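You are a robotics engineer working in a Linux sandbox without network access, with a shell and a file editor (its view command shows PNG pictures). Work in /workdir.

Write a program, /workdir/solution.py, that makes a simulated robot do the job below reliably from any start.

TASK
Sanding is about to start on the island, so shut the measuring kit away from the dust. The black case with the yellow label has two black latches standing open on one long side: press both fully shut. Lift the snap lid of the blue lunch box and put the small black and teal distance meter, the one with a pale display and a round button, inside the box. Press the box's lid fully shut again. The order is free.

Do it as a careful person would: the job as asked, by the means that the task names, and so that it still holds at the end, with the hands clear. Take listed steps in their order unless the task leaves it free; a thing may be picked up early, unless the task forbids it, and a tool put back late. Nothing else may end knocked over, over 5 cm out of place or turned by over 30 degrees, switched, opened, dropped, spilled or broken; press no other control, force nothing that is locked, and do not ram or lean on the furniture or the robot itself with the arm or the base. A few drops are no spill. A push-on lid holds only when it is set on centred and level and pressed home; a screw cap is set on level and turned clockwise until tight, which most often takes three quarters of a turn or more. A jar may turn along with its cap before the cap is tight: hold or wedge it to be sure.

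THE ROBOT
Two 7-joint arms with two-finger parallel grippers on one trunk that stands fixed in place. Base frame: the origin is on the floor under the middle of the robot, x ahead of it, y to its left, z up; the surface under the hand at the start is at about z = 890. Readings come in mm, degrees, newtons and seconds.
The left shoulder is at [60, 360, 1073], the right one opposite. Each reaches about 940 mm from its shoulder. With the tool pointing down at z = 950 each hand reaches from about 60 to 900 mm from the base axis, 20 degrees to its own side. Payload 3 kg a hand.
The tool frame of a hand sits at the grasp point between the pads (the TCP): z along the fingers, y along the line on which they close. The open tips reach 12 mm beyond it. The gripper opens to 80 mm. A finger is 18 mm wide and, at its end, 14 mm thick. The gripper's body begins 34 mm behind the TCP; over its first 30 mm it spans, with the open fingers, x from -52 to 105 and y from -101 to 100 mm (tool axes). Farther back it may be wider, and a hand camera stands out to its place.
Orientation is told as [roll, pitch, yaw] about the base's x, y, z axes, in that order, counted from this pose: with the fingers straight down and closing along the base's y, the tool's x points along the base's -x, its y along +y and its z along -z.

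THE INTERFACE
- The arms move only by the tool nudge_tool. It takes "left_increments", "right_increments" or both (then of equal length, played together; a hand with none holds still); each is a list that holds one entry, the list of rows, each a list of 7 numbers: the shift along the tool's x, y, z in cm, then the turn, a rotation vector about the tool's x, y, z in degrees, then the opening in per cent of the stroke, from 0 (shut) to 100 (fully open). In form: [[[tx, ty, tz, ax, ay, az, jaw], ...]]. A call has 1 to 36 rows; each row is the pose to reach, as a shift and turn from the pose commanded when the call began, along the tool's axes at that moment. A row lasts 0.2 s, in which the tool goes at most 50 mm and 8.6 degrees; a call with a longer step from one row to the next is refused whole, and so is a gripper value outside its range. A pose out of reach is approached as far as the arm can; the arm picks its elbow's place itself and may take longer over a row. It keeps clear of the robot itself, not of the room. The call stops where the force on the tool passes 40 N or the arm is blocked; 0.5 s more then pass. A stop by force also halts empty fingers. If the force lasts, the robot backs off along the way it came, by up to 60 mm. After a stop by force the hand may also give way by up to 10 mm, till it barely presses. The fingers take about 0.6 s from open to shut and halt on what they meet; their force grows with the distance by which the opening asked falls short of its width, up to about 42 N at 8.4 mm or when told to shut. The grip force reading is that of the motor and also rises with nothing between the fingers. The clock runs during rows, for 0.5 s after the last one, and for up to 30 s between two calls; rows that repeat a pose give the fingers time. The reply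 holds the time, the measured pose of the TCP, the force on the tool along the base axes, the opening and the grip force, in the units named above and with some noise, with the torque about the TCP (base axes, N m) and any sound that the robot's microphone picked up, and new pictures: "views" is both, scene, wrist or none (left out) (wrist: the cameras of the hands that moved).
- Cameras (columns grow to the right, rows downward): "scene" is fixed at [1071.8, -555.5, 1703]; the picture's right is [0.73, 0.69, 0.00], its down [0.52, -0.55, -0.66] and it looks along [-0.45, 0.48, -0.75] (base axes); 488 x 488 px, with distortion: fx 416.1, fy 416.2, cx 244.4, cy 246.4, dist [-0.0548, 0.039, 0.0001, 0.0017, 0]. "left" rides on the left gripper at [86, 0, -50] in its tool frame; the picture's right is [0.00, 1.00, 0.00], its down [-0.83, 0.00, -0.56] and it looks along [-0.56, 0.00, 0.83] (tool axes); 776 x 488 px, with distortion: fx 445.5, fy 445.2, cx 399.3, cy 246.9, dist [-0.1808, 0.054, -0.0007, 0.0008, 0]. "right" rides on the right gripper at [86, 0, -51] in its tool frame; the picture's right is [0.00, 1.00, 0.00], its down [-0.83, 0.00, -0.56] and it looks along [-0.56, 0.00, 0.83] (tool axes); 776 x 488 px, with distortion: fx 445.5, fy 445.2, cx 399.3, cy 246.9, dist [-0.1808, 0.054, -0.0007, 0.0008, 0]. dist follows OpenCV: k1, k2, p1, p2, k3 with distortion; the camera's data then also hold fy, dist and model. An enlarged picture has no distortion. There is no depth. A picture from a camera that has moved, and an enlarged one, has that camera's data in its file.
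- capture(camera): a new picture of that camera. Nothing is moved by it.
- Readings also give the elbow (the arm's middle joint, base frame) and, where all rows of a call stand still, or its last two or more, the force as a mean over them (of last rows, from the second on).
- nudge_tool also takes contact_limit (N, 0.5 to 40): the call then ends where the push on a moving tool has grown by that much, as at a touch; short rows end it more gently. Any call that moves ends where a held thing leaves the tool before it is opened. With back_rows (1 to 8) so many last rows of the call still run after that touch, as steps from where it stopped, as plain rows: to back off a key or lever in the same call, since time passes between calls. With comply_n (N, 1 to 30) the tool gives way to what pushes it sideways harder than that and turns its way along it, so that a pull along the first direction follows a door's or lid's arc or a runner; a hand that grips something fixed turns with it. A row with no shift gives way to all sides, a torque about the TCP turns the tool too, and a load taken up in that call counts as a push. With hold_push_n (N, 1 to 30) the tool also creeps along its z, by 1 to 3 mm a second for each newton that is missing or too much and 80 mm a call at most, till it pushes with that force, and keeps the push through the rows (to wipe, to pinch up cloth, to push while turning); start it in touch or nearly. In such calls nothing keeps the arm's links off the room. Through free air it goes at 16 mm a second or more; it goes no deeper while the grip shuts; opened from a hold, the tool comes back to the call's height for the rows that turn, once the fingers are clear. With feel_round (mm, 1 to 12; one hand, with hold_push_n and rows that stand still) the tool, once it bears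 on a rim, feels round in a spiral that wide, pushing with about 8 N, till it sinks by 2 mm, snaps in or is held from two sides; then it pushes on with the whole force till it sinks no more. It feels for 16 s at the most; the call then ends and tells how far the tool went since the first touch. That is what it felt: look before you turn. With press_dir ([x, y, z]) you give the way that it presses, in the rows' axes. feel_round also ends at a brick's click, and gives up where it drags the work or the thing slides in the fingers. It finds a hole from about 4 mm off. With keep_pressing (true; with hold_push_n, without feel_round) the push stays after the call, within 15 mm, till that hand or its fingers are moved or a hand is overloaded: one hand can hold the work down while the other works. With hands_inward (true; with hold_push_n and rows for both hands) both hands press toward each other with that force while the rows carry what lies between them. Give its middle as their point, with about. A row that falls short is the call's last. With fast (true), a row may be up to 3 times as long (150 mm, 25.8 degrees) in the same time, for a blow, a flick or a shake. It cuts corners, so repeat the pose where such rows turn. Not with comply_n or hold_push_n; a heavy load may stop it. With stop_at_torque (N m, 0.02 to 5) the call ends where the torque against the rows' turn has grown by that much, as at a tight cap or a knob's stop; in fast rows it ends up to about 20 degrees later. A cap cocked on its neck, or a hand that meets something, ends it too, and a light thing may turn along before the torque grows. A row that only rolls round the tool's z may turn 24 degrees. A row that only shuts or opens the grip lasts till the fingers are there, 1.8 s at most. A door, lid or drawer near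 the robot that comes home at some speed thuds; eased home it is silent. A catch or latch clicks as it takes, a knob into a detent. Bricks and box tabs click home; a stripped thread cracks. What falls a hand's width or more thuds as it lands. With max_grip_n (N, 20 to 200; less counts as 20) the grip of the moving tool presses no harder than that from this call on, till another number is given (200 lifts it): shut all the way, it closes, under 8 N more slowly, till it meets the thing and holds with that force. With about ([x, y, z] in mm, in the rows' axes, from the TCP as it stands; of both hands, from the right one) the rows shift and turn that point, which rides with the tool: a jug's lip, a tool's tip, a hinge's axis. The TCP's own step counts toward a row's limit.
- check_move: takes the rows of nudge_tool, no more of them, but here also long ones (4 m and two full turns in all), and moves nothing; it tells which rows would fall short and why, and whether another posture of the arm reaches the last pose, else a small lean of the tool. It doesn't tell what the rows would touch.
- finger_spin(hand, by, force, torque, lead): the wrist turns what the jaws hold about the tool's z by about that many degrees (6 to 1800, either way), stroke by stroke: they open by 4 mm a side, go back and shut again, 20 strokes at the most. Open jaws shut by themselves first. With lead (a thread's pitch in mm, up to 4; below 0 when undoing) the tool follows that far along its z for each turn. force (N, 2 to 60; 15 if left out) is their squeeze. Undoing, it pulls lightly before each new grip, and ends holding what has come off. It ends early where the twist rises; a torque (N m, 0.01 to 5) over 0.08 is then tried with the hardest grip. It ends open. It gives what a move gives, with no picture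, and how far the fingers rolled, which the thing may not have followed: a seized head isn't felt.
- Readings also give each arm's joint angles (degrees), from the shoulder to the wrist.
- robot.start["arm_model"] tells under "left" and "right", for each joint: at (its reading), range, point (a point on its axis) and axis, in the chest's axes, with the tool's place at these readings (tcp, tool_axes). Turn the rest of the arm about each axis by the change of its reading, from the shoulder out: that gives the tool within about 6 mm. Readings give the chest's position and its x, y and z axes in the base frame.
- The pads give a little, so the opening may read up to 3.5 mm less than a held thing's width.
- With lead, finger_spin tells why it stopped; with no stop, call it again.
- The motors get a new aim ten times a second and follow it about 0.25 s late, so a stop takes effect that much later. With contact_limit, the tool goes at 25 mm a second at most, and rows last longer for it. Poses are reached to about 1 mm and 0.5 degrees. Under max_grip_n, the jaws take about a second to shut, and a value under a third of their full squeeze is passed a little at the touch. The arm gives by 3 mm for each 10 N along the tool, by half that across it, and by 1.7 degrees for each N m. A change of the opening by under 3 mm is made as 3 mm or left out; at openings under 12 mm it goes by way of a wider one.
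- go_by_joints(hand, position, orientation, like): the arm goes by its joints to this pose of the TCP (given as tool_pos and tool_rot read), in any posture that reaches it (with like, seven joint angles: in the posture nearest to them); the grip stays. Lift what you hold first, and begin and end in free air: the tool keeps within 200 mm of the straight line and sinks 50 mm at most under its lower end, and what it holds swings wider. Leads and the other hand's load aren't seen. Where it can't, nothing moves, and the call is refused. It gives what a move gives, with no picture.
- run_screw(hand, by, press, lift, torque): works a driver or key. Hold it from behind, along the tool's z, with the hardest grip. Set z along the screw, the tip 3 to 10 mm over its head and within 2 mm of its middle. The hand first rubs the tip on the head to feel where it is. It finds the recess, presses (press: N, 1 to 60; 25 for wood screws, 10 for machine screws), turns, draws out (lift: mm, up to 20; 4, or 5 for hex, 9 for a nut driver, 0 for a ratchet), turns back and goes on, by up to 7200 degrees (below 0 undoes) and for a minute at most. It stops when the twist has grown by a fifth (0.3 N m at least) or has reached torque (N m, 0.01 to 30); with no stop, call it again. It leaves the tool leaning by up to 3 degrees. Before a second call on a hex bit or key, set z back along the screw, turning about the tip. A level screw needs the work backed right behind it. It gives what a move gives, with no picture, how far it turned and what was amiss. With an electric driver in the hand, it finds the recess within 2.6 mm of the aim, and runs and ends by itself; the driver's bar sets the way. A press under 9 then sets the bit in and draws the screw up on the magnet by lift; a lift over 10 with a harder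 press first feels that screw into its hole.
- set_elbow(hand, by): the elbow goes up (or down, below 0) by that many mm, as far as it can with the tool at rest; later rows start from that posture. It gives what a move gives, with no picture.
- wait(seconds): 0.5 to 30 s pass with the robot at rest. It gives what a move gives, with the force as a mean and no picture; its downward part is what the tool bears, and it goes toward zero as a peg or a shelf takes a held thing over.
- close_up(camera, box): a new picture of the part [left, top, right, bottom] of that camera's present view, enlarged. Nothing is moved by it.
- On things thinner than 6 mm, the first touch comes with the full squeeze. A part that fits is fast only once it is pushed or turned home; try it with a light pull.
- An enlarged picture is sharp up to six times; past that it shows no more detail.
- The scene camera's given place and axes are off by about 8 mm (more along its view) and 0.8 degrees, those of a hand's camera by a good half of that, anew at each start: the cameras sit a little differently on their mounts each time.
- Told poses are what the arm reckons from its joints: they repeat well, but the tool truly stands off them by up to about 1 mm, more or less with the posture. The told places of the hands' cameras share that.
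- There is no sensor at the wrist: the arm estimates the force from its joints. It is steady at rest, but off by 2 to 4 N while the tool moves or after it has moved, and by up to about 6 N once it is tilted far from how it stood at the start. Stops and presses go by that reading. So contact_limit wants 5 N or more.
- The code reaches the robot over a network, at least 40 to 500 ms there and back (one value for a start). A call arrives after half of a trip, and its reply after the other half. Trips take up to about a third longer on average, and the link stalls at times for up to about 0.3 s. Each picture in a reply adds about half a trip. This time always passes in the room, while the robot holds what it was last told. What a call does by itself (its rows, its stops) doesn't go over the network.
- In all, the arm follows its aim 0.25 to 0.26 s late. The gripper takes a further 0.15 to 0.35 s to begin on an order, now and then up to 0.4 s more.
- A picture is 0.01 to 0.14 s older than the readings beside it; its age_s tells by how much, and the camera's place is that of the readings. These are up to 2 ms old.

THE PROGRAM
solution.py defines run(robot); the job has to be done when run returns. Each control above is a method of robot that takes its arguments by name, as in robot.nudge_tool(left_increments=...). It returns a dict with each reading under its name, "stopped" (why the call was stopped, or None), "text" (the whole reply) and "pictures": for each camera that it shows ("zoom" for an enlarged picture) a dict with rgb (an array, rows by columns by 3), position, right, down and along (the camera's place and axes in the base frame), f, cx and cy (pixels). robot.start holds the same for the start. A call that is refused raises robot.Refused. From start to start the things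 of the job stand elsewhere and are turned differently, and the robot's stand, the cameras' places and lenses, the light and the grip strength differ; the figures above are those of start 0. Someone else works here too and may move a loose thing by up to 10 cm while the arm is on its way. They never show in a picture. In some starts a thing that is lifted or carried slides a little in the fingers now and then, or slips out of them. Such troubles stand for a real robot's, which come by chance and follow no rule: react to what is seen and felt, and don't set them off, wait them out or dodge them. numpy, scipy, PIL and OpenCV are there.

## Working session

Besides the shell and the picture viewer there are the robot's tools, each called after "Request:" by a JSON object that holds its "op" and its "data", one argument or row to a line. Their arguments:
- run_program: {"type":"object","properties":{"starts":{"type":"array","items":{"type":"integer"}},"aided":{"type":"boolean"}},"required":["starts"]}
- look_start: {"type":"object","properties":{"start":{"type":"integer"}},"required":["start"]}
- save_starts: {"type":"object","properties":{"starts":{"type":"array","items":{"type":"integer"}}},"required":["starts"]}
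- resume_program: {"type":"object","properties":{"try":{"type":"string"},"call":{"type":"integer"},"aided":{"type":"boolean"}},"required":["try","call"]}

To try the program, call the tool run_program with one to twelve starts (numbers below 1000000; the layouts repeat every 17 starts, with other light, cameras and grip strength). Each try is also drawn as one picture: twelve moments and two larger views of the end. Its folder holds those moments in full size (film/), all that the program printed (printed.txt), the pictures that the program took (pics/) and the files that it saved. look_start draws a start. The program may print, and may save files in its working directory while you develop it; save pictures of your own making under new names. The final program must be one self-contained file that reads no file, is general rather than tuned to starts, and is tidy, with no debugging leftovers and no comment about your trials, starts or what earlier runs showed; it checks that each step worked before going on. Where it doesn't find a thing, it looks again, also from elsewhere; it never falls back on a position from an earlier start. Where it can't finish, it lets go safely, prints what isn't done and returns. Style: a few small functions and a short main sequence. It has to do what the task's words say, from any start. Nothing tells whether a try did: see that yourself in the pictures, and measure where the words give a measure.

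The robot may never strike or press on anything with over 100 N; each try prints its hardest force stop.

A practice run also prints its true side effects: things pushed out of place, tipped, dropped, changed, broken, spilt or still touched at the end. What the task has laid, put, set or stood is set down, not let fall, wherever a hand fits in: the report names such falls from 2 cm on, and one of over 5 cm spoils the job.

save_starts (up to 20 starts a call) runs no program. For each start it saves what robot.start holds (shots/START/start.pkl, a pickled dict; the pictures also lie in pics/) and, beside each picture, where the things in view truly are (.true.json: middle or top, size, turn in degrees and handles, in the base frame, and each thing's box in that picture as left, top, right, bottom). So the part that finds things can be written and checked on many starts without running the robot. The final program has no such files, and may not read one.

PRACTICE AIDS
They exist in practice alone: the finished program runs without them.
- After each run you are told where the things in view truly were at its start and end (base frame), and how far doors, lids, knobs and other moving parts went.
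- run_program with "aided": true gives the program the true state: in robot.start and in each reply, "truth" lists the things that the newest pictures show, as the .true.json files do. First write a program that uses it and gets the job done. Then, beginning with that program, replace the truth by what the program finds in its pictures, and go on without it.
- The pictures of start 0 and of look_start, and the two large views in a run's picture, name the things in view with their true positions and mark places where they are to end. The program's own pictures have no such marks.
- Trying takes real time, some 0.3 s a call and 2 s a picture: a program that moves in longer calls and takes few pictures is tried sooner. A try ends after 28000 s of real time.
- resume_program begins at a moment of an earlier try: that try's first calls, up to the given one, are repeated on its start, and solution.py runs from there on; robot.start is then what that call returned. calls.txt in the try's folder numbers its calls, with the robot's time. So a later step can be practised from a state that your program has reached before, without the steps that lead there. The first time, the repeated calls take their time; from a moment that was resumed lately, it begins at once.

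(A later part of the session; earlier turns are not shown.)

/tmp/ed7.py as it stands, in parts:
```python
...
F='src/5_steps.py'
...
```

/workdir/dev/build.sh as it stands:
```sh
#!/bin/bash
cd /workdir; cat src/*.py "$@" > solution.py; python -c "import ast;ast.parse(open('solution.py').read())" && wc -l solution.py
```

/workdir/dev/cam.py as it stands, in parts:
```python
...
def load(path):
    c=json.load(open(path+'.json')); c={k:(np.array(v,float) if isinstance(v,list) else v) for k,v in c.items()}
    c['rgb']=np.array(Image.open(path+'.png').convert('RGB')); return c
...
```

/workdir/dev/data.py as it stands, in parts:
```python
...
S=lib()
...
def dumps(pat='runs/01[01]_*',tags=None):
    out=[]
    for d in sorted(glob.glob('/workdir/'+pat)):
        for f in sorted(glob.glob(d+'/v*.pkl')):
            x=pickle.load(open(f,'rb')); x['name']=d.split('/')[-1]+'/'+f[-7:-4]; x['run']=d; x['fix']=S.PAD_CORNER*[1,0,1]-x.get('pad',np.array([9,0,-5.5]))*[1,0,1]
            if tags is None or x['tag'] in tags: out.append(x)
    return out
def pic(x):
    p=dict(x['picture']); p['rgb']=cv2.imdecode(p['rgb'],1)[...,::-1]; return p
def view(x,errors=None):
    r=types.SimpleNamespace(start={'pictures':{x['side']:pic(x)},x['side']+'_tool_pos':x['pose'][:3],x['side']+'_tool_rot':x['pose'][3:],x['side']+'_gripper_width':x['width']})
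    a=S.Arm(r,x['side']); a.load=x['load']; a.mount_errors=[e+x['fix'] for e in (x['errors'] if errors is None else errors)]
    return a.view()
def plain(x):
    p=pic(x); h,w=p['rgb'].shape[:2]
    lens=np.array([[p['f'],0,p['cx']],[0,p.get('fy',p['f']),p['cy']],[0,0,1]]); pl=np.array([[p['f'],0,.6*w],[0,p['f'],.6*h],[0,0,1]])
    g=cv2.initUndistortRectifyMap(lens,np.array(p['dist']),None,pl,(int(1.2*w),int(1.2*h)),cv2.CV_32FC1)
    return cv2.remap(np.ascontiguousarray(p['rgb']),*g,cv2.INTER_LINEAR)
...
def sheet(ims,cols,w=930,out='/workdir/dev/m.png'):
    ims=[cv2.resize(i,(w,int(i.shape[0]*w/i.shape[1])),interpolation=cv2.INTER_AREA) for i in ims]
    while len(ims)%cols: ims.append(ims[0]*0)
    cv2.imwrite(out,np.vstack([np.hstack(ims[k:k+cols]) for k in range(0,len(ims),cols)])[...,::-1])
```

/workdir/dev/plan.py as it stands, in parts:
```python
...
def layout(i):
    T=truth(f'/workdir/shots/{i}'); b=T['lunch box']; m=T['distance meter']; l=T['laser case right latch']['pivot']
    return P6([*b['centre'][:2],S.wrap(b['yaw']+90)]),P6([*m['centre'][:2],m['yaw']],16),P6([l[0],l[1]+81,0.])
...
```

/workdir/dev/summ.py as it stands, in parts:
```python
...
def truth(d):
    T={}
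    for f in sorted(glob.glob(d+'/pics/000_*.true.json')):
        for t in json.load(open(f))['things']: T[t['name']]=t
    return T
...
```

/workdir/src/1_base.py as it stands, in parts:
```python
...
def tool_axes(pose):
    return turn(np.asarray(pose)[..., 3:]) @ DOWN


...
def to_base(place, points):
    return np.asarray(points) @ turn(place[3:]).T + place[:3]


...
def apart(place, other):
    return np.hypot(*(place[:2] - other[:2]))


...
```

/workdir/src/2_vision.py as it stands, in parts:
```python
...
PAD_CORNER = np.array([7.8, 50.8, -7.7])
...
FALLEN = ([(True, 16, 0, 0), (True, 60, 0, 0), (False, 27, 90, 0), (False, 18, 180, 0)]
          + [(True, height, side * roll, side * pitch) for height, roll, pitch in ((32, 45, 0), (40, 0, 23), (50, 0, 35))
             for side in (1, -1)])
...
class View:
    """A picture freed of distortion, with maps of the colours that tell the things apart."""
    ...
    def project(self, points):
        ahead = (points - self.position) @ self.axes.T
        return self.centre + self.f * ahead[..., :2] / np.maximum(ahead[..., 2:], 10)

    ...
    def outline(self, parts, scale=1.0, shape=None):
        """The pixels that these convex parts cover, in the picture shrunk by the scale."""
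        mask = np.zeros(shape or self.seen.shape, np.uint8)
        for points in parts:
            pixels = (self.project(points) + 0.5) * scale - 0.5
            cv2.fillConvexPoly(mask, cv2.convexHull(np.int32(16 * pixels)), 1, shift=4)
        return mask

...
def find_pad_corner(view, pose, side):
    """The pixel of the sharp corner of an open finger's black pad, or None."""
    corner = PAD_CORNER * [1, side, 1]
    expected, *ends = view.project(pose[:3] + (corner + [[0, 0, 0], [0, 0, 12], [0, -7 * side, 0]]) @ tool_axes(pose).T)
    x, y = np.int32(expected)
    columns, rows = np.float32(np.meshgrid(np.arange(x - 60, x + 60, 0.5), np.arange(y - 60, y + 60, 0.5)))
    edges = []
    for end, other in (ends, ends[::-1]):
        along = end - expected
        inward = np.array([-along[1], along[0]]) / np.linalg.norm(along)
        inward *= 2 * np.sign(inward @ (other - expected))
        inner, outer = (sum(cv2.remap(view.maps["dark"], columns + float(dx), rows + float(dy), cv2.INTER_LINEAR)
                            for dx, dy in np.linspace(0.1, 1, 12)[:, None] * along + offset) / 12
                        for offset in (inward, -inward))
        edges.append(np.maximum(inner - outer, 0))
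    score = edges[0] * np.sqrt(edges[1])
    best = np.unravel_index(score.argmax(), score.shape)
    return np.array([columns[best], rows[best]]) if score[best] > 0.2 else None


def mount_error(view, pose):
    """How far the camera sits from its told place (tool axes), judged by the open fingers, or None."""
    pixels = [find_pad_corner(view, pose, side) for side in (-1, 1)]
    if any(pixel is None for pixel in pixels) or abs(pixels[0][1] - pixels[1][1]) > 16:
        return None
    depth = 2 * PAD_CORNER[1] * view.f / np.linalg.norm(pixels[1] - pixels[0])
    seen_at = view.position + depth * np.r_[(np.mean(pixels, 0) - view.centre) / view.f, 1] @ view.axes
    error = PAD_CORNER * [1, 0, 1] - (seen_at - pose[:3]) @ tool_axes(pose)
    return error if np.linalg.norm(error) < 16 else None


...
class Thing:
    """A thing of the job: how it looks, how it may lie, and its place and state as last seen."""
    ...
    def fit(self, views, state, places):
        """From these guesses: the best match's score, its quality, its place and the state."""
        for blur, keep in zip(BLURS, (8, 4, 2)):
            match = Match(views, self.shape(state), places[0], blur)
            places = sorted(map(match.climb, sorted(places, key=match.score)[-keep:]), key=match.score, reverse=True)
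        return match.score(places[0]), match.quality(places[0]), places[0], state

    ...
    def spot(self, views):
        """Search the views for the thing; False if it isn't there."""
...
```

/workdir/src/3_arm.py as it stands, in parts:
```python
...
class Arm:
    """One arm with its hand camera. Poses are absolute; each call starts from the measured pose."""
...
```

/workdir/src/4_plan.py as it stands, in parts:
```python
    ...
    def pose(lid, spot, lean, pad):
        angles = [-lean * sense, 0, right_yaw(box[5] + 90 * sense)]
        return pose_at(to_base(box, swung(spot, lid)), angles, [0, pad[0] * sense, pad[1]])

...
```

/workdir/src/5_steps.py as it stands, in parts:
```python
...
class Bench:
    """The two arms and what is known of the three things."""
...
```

```bash
cd /workdir && dev/build.sh && cp solution.py dev/solution_v2.py && rm -rf dev/src_v2 && cp -r src dev/src_v2 && awk 'length>120{print FILENAME": "FNR": "length": "$0}' src/*.py; cat src/5_steps.py | sed -n '1,75p'
```

```text
909 solution.py
src/2_vision.py: 20: 121:           + [(True, height, side * roll, side * pitch) for height, roll, pitch in ((32, 45, 0), (40, 0, 23), (50, 0, 35))
src/4_plan.py: 36: 126:     return min((np.linalg.norm(spots - np.clip(spots, low, high), axis=-1).min() for spots, low, high in own), default=np.inf)
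src/4_plan.py: 75: 125:     return gap(hand_points(np.vstack([poses, ascent(side, poses[0]), ascent(side, poses[-1])]), **hand), blocks) > 8 + margin
src/4_plan.py: 108: 135:     pulling = [pose(lid, [-134, 0, 28], np.interp(lid, [60, 75, LID_OPEN], [29, 14, 30]), (-40, 2)) for lid in range(LID_OPEN, 59, -3)]
src/4_plan.py: 137: 131:     return [sense for sense in (1, -1) if feasible("right", [lip_pose(box, sense), *lifting_way(box, sense)[::4]], blocks, margin)]
src/4_plan.py: 178: 131:     leans = ((pitch, azimuth("right", place) + yaw) for yaw in (0, 30, -30, 60, -60, 90, -90, 120, 150, 180) for pitch in (-25, 0))
src/4_plan.py: 180: 142:             if feasible("right", [slide_pose(shifted(place, share * shift), spot, *lean) for share in np.linspace(0, 1, 5)], blocks, jaw=jaw))
src/4_plan.py: 194: 140:         if (min(place[0], NEAREST[grasp]) <= x <= max(place[0], 805) and y >= min(place[1], -420) and gap(swept(outline, shift), blocks) > 0
src/4_plan.py: 207: 121:             return gap(track, meter_blocks(place)) > margin and meter_suits(place, shifted(box, box_shift), case, margin)
src/4_plan.py: 219: 129:     ways = [[start, corner(x, y, end), goal] for x in range(580, 801, 55) for y in range(-480, 121, 55) for end in (start, goal)]
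src/4_plan.py: 220: 130:     ways += [[start, corner(x, start[1], goal), corner(x, goal[1] - y, goal), goal] for x in range(580, 801, 20) for y in (0, 30)]
src/5_steps.py: 93: 124:         arm.move(shifted(arm.pose, shift * (1 + 4 / np.linalg.norm(shift))), step=6, hold_push_n=6, press_dir=down.tolist())
src/5_steps.py: 215: 130:             if feasible("left", [latch_pose(case.place, pivot, yaw), latch_pose(case.place, pivot, yaw, SHUT, 0)], blocks, jaw=0)]
# ---------------------------------------------------------------- the steps

class Bench:
    """The two arms and what is known of the three things."""

    def __init__(self, robot):
        self.left, self.right = Arm(robot, "left"), Arm(robot, "right")
        self.box = Thing("lunch box", box_shape, [(SHUT, 0, 0, 0), (LID_OPEN, 0, 0, 0)],
                         "blue", [(0, 0, 60), (80, 0, 60)], 3000, 0.55)
        self.meter = Thing("distance meter", meter_shape, FALLEN[:1], "teal", [(58, 0, 25), (-58, 0, 25)], 40, 0.2)
        self.case = Thing("case", case_shape, [(None, 0, 0, 0)], "yellow", [(47, 54, 107)], 600, 0.45)
        self.box_shift = np.zeros(3)
        for thing, arm in ((self.case, self.left), (self.box, self.right), (self.meter, self.right)):
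            thing.spot([arm.view()])


def travel(arm, goal):
    """Rise, cross over everything and come down to the goal, the last part by feel; False at a touch."""
    goal = within_reach(arm.side, goal)
    up, down = ascent(arm.side, arm.pose), np.vstack([ascent(arm.side, goal)[::-1], goal])
    high = down[:, 2] > TABLE + 150
    across = within_reach(arm.side, in_steps([up[-1], down[0]], 40))
    return arm.move(*up, *across, *down[high]) and arm.move(*down[~high], contact_limit=TOUCH)


def viewpoint(arm, thing, attempt):
    """A pose whose camera looks down on the thing; it varies with the attempt."""
    place, toward = thing.place, azimuth(arm.side, thing.place)
    if thing.shape is box_shape:
        yaw = wrap(2 * place[5] + 180, 2 * toward + 40) / 2
        aside = 69 * np.sign(wrap(yaw - toward)) * (-1) ** (attempt // 2)
        behind = [-170, aside, 0]
    elif thing.shape is case_shape:
        yaw, behind = wrap(place[5], MID_YAW[arm.side]), [-100, 40 * (0, 1, -1)[attempt % 3], 0]
    else:
        yaw, behind = toward + (0, 90, -60)[attempt % 3], [-110, 0, 0]
    camera = np.r_[place[:2], CRUISE + 50] + turn([0, 0, yaw]) @ behind
    return pose_at(camera, [0, 0, yaw], [86, 0, -50])


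def find(arm, thing):
    """Locate a thing from right above it; where it is not seen, search from several lookouts."""
    outward = np.sign(SHOULDER[arm.side][1])
    lookouts = itertools.cycle([(560, 220), (560, 0), (430, 150), (560, 430), (680, 250), (430, 400)])
    views, seen = [], thing.place is not None
    for attempt in range(14):
        expected = thing.place if seen else None
        if seen:
            travel(arm, viewpoint(arm, thing, attempt))
        else:
            x, y = next(lookouts)
            travel(arm, np.array([x, outward * y, TABLE + 340, 0, 0, 0]))
            views = []
        views = [*views, arm.look()][-thing.views_needed:]
        seen = thing.spot(views)
        if seen and expected is not None and apart(expected, thing.place) < 25 and len(views) == thing.views_needed:
            return views[-1]
    raise Unfinished(f"the {thing.name} was not found")


def close_in(arm, thing, aim, heights):
    """Come down over aim(place), looking from each height; False if the thing has been moved."""
    arm.jaw = 80
    for index, height in enumerate(heights):
        pose = within_reach(arm.side, raised(aim(thing.place), height))
        arrived = arm.move(pose, contact_limit=TOUCH) if index else travel(arm, pose)
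        if not (arrived and thing.confirm(arm.look())):
            return False
    return True


def feel_down(arm, pose):
    """Lower the hand by feel till it touches something; how far above the pose that is."""
    if arm.move(raised(pose, 8), contact_limit=TOUCH):
        arm.move(raised(pose, -10), step=2, contact_limit=6)
```

```bash
cd /workdir/dev && cat > d6.py <<'EOF'
from data import *
from multiprocessing import Pool
cv2.setNumThreads(1)
def one(x):
    v=view(x); T=S.Thing('m',S.meter_shape,S.FALLEN[:1],"teal", [(58, 0, 25), (-58, 0, 25)], 40, -1); F=[]; f=T.fit
    T.fit=lambda *a:(F.append(f(*a)),F[-1])[1]; T.spot([v]); t=x['truth'].get('meter')
    return [(round(r[1],2),round(r[0],1),x['name'],x['tag'],r[2][:2].round().tolist(),None if t is None else round(S.apart(r[2],t))) for r in F]
D=[x for x in dumps('runs/02[238]_*')+dumps('runs/01[01]_*') if x['side']=='right' and (x['tag'] in('/find','','start','survey','box_along','meter_az','park'))]
print(len(D))
R=sum(Pool(2).map(one,D),[]); pickle.dump(R,open('d6.pkl','wb'))
for r in sorted([r for r in R if r[5] is None or r[5]>150],reverse=True)[:14]: print(r)
EOF
time OMP_NUM_THREADS=1 python d6.py
```

```text
335
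(np.float64(0.29), np.float64(13.2), '011_start9/006', 'box_along', [768.0, 31.0], 234)
(np.float64(0.17), np.float64(5.7), '011_start4/013', 'park', [397.0, -138.0], 368)
(np.float64(0.08), np.float64(7.1), '011_start4/001', 'start', [462.0, -9.0], 342)
real	1m22.999s
user	2m40.342s
sys	0m0.908s
```

Request:
{"op": "save_starts", "data": {
  "starts": [200,201,202,203,204,205,206,207,208,209,210,211,212,213,214,215,216,217,218,219]
}}

```text
shots/200: start.pkl, pics/000_scene.true.json, pics/000_right.true.json, pics/000_left.true.json
shots/201: start.pkl, pics/000_scene.true.json, pics/000_right.true.json, pics/000_left.true.json
shots/202: start.pkl, pics/000_scene.true.json, pics/000_right.true.json, pics/000_left.true.json
shots/203: start.pkl, pics/000_scene.true.json, pics/000_right.true.json, pics/000_left.true.json
shots/204: start.pkl, pics/000_scene.true.json, pics/000_right.true.json, pics/000_left.true.json
shots/205: start.pkl, pics/000_scene.true.json, pics/000_right.true.json, pics/000_left.true.json
shots/206: start.pkl, pics/000_scene.true.json, pics/000_right.true.json, pics/000_left.true.json
shots/207: start.pkl, pics/000_scene.true.json, pics/000_right.true.json, pics/000_left.true.json
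shots/208: start.pkl, pics/000_scene.true.json, pics/000_right.true.json, pics/000_left.true.json
shots/209: start.pkl, pics/000_scene.true.json, pics/000_right.true.json, pics/000_left.true.json
shots/210: start.pkl, pics/000_scene.true.json, pics/000_right.true.json, pics/000_left.true.json
shots/211: start.pkl, pics/000_scene.true.json, pics/000_right.true.json, pics/000_left.true.json
shots/212: start.pkl, pics/000_scene.true.json, pics/000_right.true.json, pics/000_left.true.json
shots/213: start.pkl, pics/000_scene.true.json, pics/000_right.true.json, pics/000_left.true.json
shots/214: start.pkl, pics/000_scene.true.json, pics/000_right.true.json, pics/000_left.true.json
shots/215: start.pkl, pics/000_scene.true.json, pics/000_right.true.json, pics/000_left.true.json
shots/216: start.pkl, pics/000_scene.true.json, pics/000_right.true.json, pics/000_left.true.json
shots/217: start.pkl, pics/000_scene.true.json, pics/000_right.true.json, pics/000_left.true.json
shots/218: start.pkl, pics/000_scene.true.json, pics/000_right.true.json, pics/000_left.true.json
shots/219: start.pkl, pics/000_scene.true.json, pics/000_right.true.json, pics/000_left.true.json
```

Request:
{"op": "save_starts", "data": {
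  "starts": [220,221,222,223,224,225,226,227,228,229,230,231,232,233,234,235,236,237,238,239]
}}

```text
shots/220: start.pkl, pics/000_scene.true.json, pics/000_right.true.json, pics/000_left.true.json
shots/221: start.pkl, pics/000_scene.true.json, pics/000_right.true.json, pics/000_left.true.json
shots/222: start.pkl, pics/000_scene.true.json, pics/000_right.true.json, pics/000_left.true.json
shots/223: start.pkl, pics/000_scene.true.json, pics/000_right.true.json, pics/000_left.true.json
shots/224: start.pkl, pics/000_scene.true.json, pics/000_right.true.json, pics/000_left.true.json
shots/225: start.pkl, pics/000_scene.true.json, pics/000_right.true.json, pics/000_left.true.json
shots/226: start.pkl, pics/000_scene.true.json, pics/000_right.true.json, pics/000_left.true.json
shots/227: start.pkl, pics/000_scene.true.json, pics/000_right.true.json, pics/000_left.true.json
shots/228: start.pkl, pics/000_scene.true.json, pics/000_right.true.json, pics/000_left.true.json
shots/229: start.pkl, pics/000_scene.true.json, pics/000_right.true.json, pics/000_left.true.json
shots/230: start.pkl, pics/000_scene.true.json, pics/000_right.true.json, pics/000_left.true.json
shots/231: start.pkl, pics/000_scene.true.json, pics/000_right.true.json, pics/000_left.true.json
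shots/232: start.pkl, pics/000_scene.true.json, pics/000_right.true.json, pics/000_left.true.json
shots/233: start.pkl, pics/000_scene.true.json, pics/000_right.true.json, pics/000_left.true.json
shots/234: start.pkl, pics/000_scene.true.json, pics/000_right.true.json, pics/000_left.true.json
shots/235: start.pkl, pics/000_scene.true.json, pics/000_right.true.json, pics/000_left.true.json
shots/236: start.pkl, pics/000_scene.true.json, pics/000_right.true.json, pics/000_left.true.json
shots/237: start.pkl, pics/000_scene.true.json, pics/000_right.true.json, pics/000_left.true.json
shots/238: start.pkl, pics/000_scene.true.json, pics/000_right.true.json, pics/000_left.true.json
shots/239: start.pkl, pics/000_scene.true.json, pics/000_right.true.json, pics/000_left.true.json
```

Request:
{"op": "save_starts", "data": {
  "starts": [240,241,242,243,244,245,246,247,248,249,250,251,252,253,254,255,256,257,258,259]
}}

```text
shots/240: start.pkl, pics/000_scene.true.json, pics/000_right.true.json, pics/000_left.true.json
shots/241: start.pkl, pics/000_scene.true.json, pics/000_right.true.json, pics/000_left.true.json
shots/242: start.pkl, pics/000_scene.true.json, pics/000_right.true.json, pics/000_left.true.json
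shots/243: start.pkl, pics/000_scene.true.json, pics/000_right.true.json, pics/000_left.true.json
shots/244: start.pkl, pics/000_scene.true.json, pics/000_right.true.json, pics/000_left.true.json
shots/245: start.pkl, pics/000_scene.true.json, pics/000_right.true.json, pics/000_left.true.json
shots/246: start.pkl, pics/000_scene.true.json, pics/000_right.true.json, pics/000_left.true.json
shots/247: start.pkl, pics/000_scene.true.json, pics/000_right.true.json, pics/000_left.true.json
shots/248: start.pkl, pics/000_scene.true.json, pics/000_right.true.json, pics/000_left.true.json
shots/249: start.pkl, pics/000_scene.true.json, pics/000_right.true.json, pics/000_left.true.json
shots/250: start.pkl, pics/000_scene.true.json, pics/000_right.true.json, pics/000_left.true.json
shots/251: start.pkl, pics/000_scene.true.json, pics/000_right.true.json, pics/000_left.true.json
shots/252: start.pkl, pics/000_scene.true.json, pics/000_right.true.json, pics/000_left.true.json
shots/253: start.pkl, pics/000_scene.true.json, pics/000_right.true.json, pics/000_left.true.json
shots/254: start.pkl, pics/000_scene.true.json, pics/000_right.true.json, pics/000_left.true.json
shots/255: start.pkl, pics/000_scene.true.json, pics/000_right.true.json, pics/000_left.true.json
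shots/256: start.pkl, pics/000_scene.true.json, pics/000_right.true.json, pics/000_left.true.json
shots/257: start.pkl, pics/000_scene.true.json, pics/000_right.true.json, pics/000_left.true.json
shots/258: start.pkl, pics/000_scene.true.json, pics/000_right.true.json, pics/000_left.true.json
shots/259: start.pkl, pics/000_scene.true.json, pics/000_right.true.json, pics/000_left.true.json
```

```bash
cd /workdir && cat dev/summ.py; ls shots | tr '\n' ' '
```

```text
import json,pickle,sys,glob,numpy as np
def truth(d):
    T={}
    for f in sorted(glob.glob(d+'/pics/000_*.true.json')):
        for t in json.load(open(f))['things']: T[t['name']]=t
    return T
if __name__=='__main__':
  for i in map(int,sys.argv[1:]):
    T=truth(f'shots/{i}')
    s=pickle.load(open(f'shots/{i}/start.pkl','rb'))
    print('==',i,s['left_tool_pos'],s['right_tool_pos'],s['left_tool_rot'],s['chest position'], s['pictures']['scene']['position'])
    for n in sorted(T):
        t=T[n]; print('   ',n,{k:v for k,v in t.items() if k not in('name','box','moves','tilt')})
0 1 10 11 12 13 14 15 16 2 200 201 202 203 204 205 206 207 208 209 210 211 212 213 214 215 216 217 218 219 220 221 222 223 224 225 226 227 228 229 230 231 232 233 234 235 236 237 238 239 240 241 242 243 244 245 246 247 248 249 250 251 252 253 254 255 256 257 258 259 3 4 5 6 7 8 9 
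```

```bash
cd /workdir/dev && cat > d7.py <<'EOF'
from plan import *
from multiprocessing import Pool
cv2.setNumThreads(1)
def one(i):
    st=pickle.load(open(f'/workdir/shots/{i}/start.pkl','rb')); B=S.Bench(types.SimpleNamespace(start=st)); out=[]
    L=layout(i%17); T=truth(f'/workdir/shots/{i}')
    for th,arm,p in((B.box,B.right,L[0]),(B.meter,B.right,L[1]),(B.case,B.left,L[2])):
        v=arm.view(); f=th.fit([v],th.stances[0][0],[p]); u=v.project(S.to_base(p,th.marks[0] if th is B.case else [0,0,10])).astype(int)
        vis=bool(0<=u[0]<931 and 0<=u[1]<585 and v.seen[u[1],u[0]]>0)
        m=v.outline([S.to_base(f[2],q) for c,_,parts in th.shape(th.stances[0][0]) if c==th.colour for q in parts])*v.seen
        out.append((vis,-1 if th.place is None else S.apart(th.place,p),f[1],(v.maps[th.colour][m>0]>.5).mean() if m.any() else 0))
    b=T['lunch box']['centre']
    return i,np.array(out,float),len(B.left.mount_errors),len(B.right.mount_errors),np.round(st['pictures']['right']['rgb'][150:300].reshape(-1,3).mean(0)),np.hypot(*(np.array(b[:2])-L[0][:2])),st['chest position']
R=Pool(2).map(one,list(range(200,260))+list(range(17)))
A=np.array([r[1] for r in R])
for k,n in enumerate(('box','meter','case')):
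    V=A[:,k,0]>0; print(n,'visible',V.sum(),'missed',[(r[0],r[0]%17,r[1][k].round(2).tolist()) for r in R if r[1][k,0] and not 0<=r[1][k,1]<25],'wrong when unseen',[(r[0],r[1][k].round(2).tolist()) for r in R if not r[1][k,0] and r[1][k,1]>25])
    print('   quality',np.percentile(A[V,k,2],[0,10,50]).round(2),'colour share',np.percentile(A[V,k,3],[0,5,10,50]).round(2),[r[0] for r in sorted([r for r in R if r[1][k,0]],key=lambda r:r[1][k,3])[:5]])
print('no mount fix',[(r[0],r[2],r[3]) for r in R if not(r[2] and r[3])]); print('layout dev',max(r[5] for r in R))
print('dark/bright',[(r[0],r[4].tolist()) for r in (lambda s:s[:3]+s[-3:])(sorted(R,key=lambda r:r[4].sum()))])
print('cast',[(r[0],r[4].tolist()) for r in (lambda s:s[:3]+s[-3:])(sorted(R,key=lambda r:r[4][0]/r[4][2]))])
EOF
time OMP_NUM_THREADS=1 python d7.py
```

```text
box visible 77 missed [] wrong when unseen []
   quality [0.62 0.74 0.82] colour share [0.57 0.66 0.69 0.84] [5, 213, 7, 6, 9]
meter visible 75 missed [] wrong when unseen []
   quality [0.31 0.34 0.44] colour share [0.09 0.16 0.2  0.27] [258, 225, 202, 253, 259]
case visible 77 missed [] wrong when unseen []
   quality [0.49 0.73 0.79] colour share [0.85 0.96 0.97 0.99] [240, 217, 230, 249, 243]
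no mount fix [(217, 0, 4), (240, 0, 4)]
layout dev 0.0
dark/bright [(235, [86.0, 80.0, 77.0]), (2, [99.0, 91.0, 84.0]), (5, [102.0, 92.0, 86.0]), (221, [153.0, 142.0, 133.0]), (217, [149.0, 146.0, 135.0]), (247, [169.0, 161.0, 143.0])]
cast [(210, [121.0, 131.0, 136.0]), (206, [129.0, 130.0, 132.0]), (248, [141.0, 144.0, 142.0]), (231, [142.0, 128.0, 114.0]), (7, [144.0, 128.0, 115.0]), (214, [133.0, 117.0, 100.0])]
real	1m46.192s
user	3m19.609s
sys	0m2.947s
```

```bash
cd /workdir && python - <<'EOF'
import cv2,numpy as np
L=[(217,'left'),(240,'left'),(258,'right'),(225,'right'),(235,'right'),(247,'right')]
ims=[]
for i,s in L:
    im=cv2.imread(f'shots/{i}/pics/000_{s}.png'); im=cv2.resize(im,(620,390),interpolation=cv2.INTER_AREA); cv2.putText(im,f'{i} {s}',(5,20),0,.6,(0,0,255),2); ims.append(im)
cv2.imwrite('dev/m.png',np.vstack([np.hstack(ims[:3]),np.hstack(ims[3:])]))
EOF
```

```text
(no output)
```

View /workdir/dev/m.png

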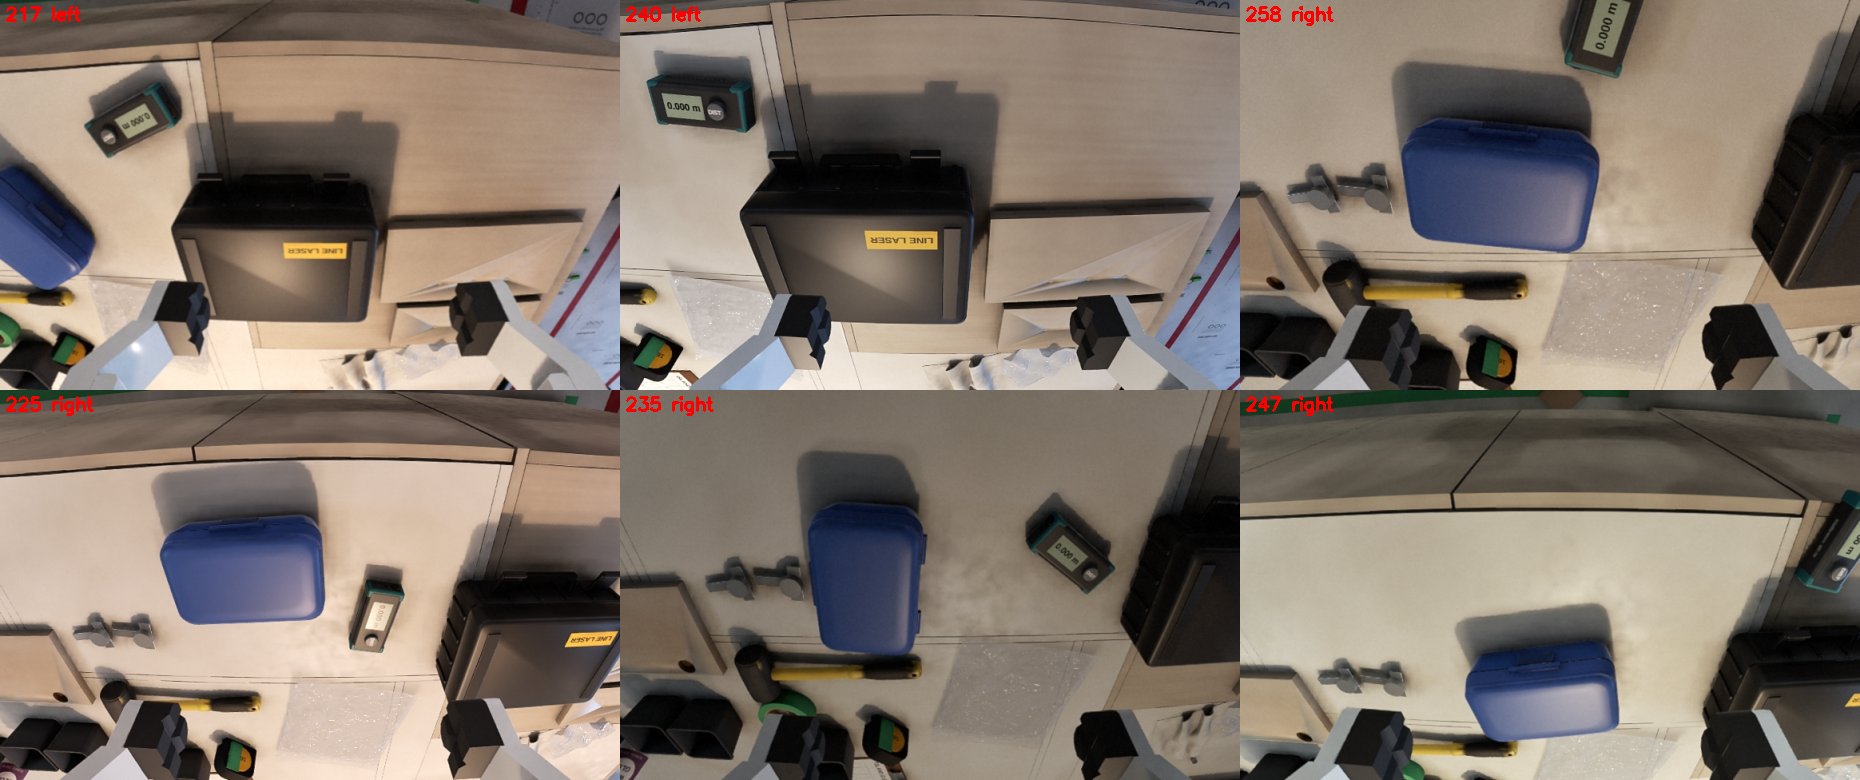

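```bash
cd /workdir/dev && cat > d8.py <<'EOF'
from data import *
ims=[]
for i in(217,240,230):
    st=pickle.load(open(f'/workdir/shots/{i}/start.pkl','rb')); a=S.Arm(types.SimpleNamespace(start=st),'left'); v=S.View(st['pictures']['left'])
    x={'picture':dict(st['pictures']['left'])}; x['picture']['rgb']=cv2.imencode('.png',np.ascontiguousarray(x['picture']['rgb'][...,::-1]))[1]; img=(255*(plain(x)/255.)**.6).astype(np.uint8)
    px=[S.find_pad_corner(v,a.pose,s) for s in(-1,1)]
    depth=None
    if all(p is not None for p in px):
        depth = 2 * S.PAD_CORNER[1] * v.f / np.linalg.norm(px[1] - px[0]); seen_at = v.position + depth * np.r_[(np.mean(px, 0) - v.centre) / v.f, 1] @ v.axes
        print('err',S.PAD_CORNER * [1, 0, 1] - (seen_at - a.pose[:3]) @ S.tool_axes(a.pose))
    for s,p in zip((-1,1),px):
        e=v.project(a.pose[:3]+(S.PAD_CORNER*[1,s,1])@S.tool_axes(a.pose).T); X,Y=e.astype(int); print(i,s,e.round(),p)
        c=cv2.resize(img[Y-75:Y+75,X-75:X+75],None,fx=3,fy=3,interpolation=cv2.INTER_CUBIC); cv2.circle(c,(225,225),4,(0,255,0),1)
        if p is not None: cv2.circle(c,tuple(int(q) for q in (p-[X-75,Y-75]+.5)*3),4,(255,0,0),1)
        ims.append(c)
sheet(ims,4,400)
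EOF
python d8.py
```

```text
217 -1 [158. 538.] None
217 1 [777. 540.] [733.5 480.5]
240 -1 [167. 532.] None
240 1 [767. 532.] [725. 481.]
err [-1.91388253 -3.08405263 -3.17749378]
230 -1 [183. 519.] [205. 495.]
230 1 [748. 519.] [759.5 498. ]Traceback (most recent call last):
  File "/workdir/dev/d8.py", line 16, in <module>
    sheet(ims,4,400)
    ~~~~~^^^^^^^^^^^
  File "/workdir/dev/data.py", line 36, in sheet
    cv2.imwrite(out,np.vstack([np.hstack(ims[k:k+cols]) for k in range(0,len(ims),cols)])[...,::-1])
                               ~~~~~~~~~^^^^^^^^^^^^^^^
    return _nx.concatenate(arrs, 1, dtype=dtype, casting=casting)
           ~~~~~~~~~~~~~~~^^^^^^^^^^^^^^^^^^^^^^^^^^^^^^^^^^^^^^^
ValueError: all the input array dimensions except for the concatenation axis must match exactly, but along dimension 0, the array at index 0 has size 325 and the array at index 1 has size 322
```

View /workdir/dev/m.png

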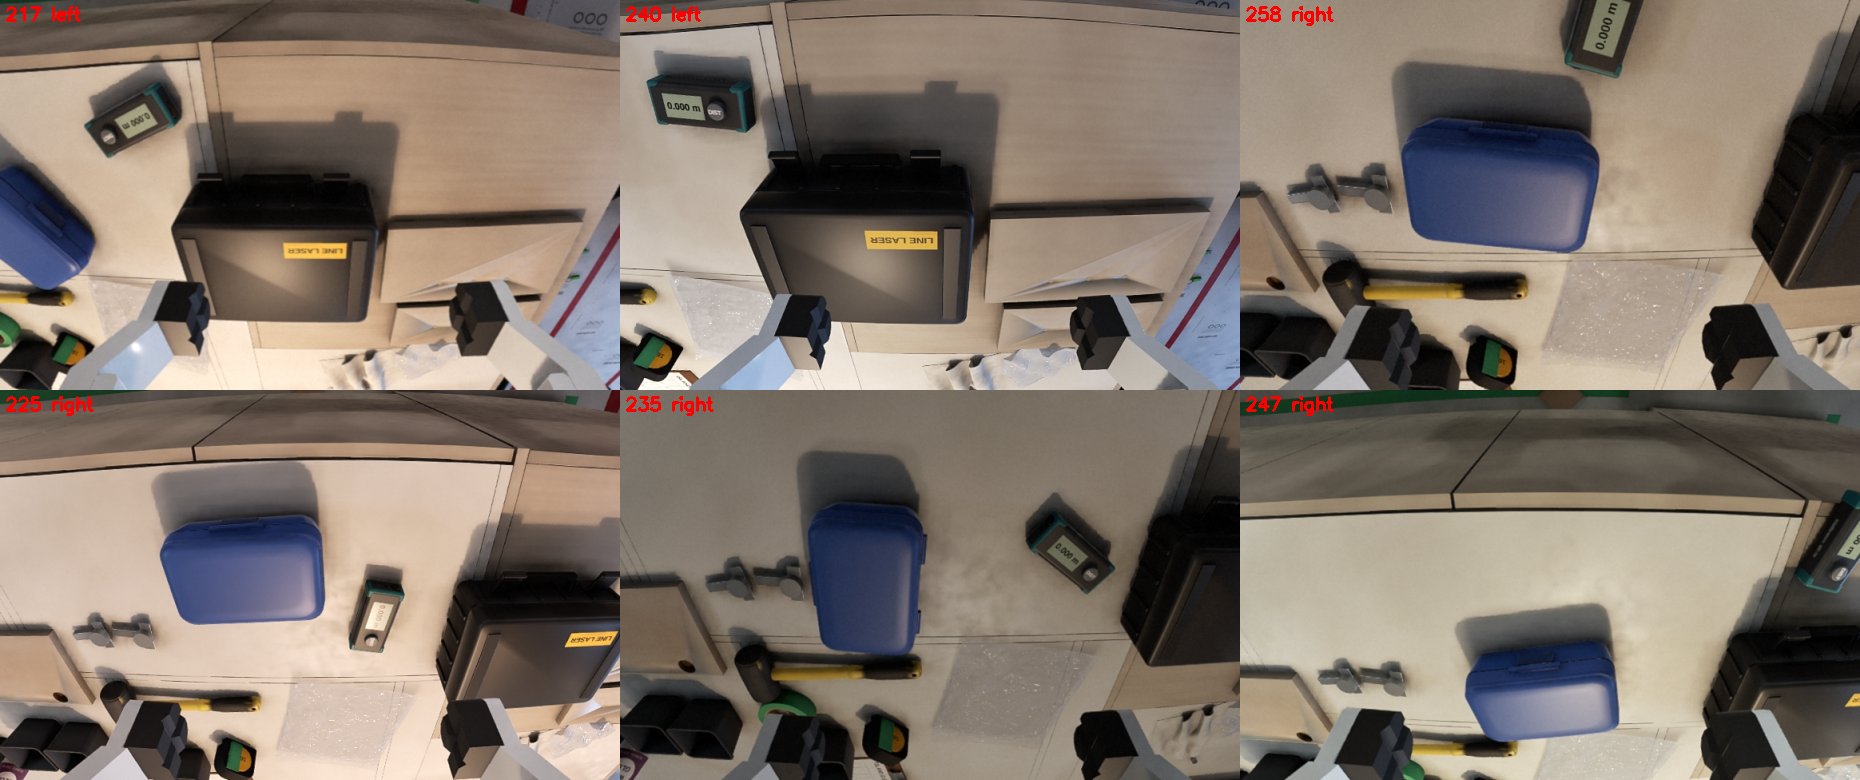

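```bash
cd /workdir && sed -i 's/np.arange(x - 60, x + 60, 0.5), np.arange(y - 60, y + 60, 0.5)/np.arange(x - 110, x + 110, 0.5), np.arange(y - 110, y + 70, 0.5)/; s/return error if np.linalg.norm(error) < 16 else None/return error if np.linalg.norm(error) < 22 else None/' src/2_vision.py && cd dev && cat > d9.py <<'EOF'
from data import *
from multiprocessing import Pool
cv2.setNumThreads(1)
def st(i):
    s=pickle.load(open(f'/workdir/shots/{i}/start.pkl','rb')); out=[]
    for side in('left','right'):
        a=S.Arm(types.SimpleNamespace(start=s),side); v=S.View(s['pictures'][side]); e=S.mount_error(v,a.pose)
        off=[S.find_pad_corner(v,a.pose,k)-v.project(a.pose[:3]+(S.PAD_CORNER*[1,k,1])@S.tool_axes(a.pose).T) for k in(-1,1)] if e is not None else None
        out.append((i,side,e,off))
    return out
def du(x): return x['run'],x['side'],S.mount_error(S.View(pic(x)),x['pose']),x['name'],(np.median(x['errors'],0) if x['errors'] else None)
with Pool(2) as P:
    R=sum(P.map(st,list(range(200,260))+list(range(17))),[]); print('none',[r[:2] for r in R if r[2] is None]); R=[r for r in R if r[2] is not None]
    E=np.array([r[2] for r in R]); print(E.mean(0).round(1),E.std(0).round(1)); O=np.array([r[3] for r in R]); print('px',O.min(0).round().tolist(),O.max(0).round().tolist())
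    for r in sorted(R,key=lambda r:-np.linalg.norm(r[2]))[:8]: print(r[:2],r[2].round(1))
    print('right worst',[(r[0],r[2].round(1).tolist()) for r in sorted(R,key=lambda r:-np.linalg.norm(r[2])) if r[1]=='right'][:5])
    D=P.map(du,[x for x in dumps('runs/02[38]_*') if x['width']>79])
print(len(D),'none',sum(d[2] is None for d in D)); dev=np.array([np.linalg.norm(d[2]-d[4]) for d in D if d[2] is not None and d[4] is not None]); print(np.percentile(dev,[50,90,99,100]).round(2),(dev>2).sum())
EOF
OMP_NUM_THREADS=1 python d9.py
```

```text
none [(217, 'left'), (253, 'right')]
[ 1.4  0.2 -3.5] [3.8 2.6 4.4]
px [[-50.0, -65.0], [-60.0, -65.0]] [[75.0, 37.0], [41.0, 40.0]]
(240, 'left') [  9.2  -3.6 -15.8]
(16, 'right') [  8.3   1.2 -13.3]
(206, 'left') [  8.7   1.1 -12.9]
(219, 'right') [  7.1   3.4 -12.4]
(229, 'right') [ 8.8 -4.3 -9.7]
(5, 'right') [  0.4   2.1 -13.6]
(258, 'left') [  7.2   4.  -10.8]
(8, 'right') [  1.9   4.  -11.2]
right worst [(16, [8.3, 1.2, -13.3]), (219, [7.1, 3.4, -12.4]), (229, [8.8, -4.3, -9.7]), (5, [0.4, 2.1, -13.6]), (8, [1.9, 4.0, -11.2])]
396 none 12
[ 0.3   1.02  3.16 15.25] 8
```

```bash
cd /workdir/dev && sed -i "s/for i in(217,240,230):/for i,side in((217,'left'),(253,'right')):/; s/'left'); v=S.View(st\['pictures'\]\['left'\])/side); v=S.View(st['pictures'][side])/; s/dict(st\['pictures'\]\['left'\])/dict(st['pictures'][side])/; s/c=cv2.resize(img\[Y-75:Y+75,X-75:X+75\],None,fx=3,fy=3,interpolation=cv2.INTER_CUBIC); cv2.circle(c,(225,225)/c=cv2.resize(np.pad(img,((0,200),(0,200),(0,0)))[Y-120:Y+120,X-120:X+120],None,fx=3,fy=3,interpolation=cv2.INTER_CUBIC); cv2.circle(c,(360,360)/; s/X-75,Y-75/X-120,Y-120/" d8.py && python d8.py
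```

```text
err [  7.46575426  -3.15980537 -20.63131764]
217 -1 [158. 538.] [242. 457.]
217 1 [777. 540.] [721.5 459. ]
err [ 20.61376094  -0.72973184 -11.55606616]
253 -1 [176. 520.] [242. 548.]
253 1 [748. 520.] [690. 490.]
```

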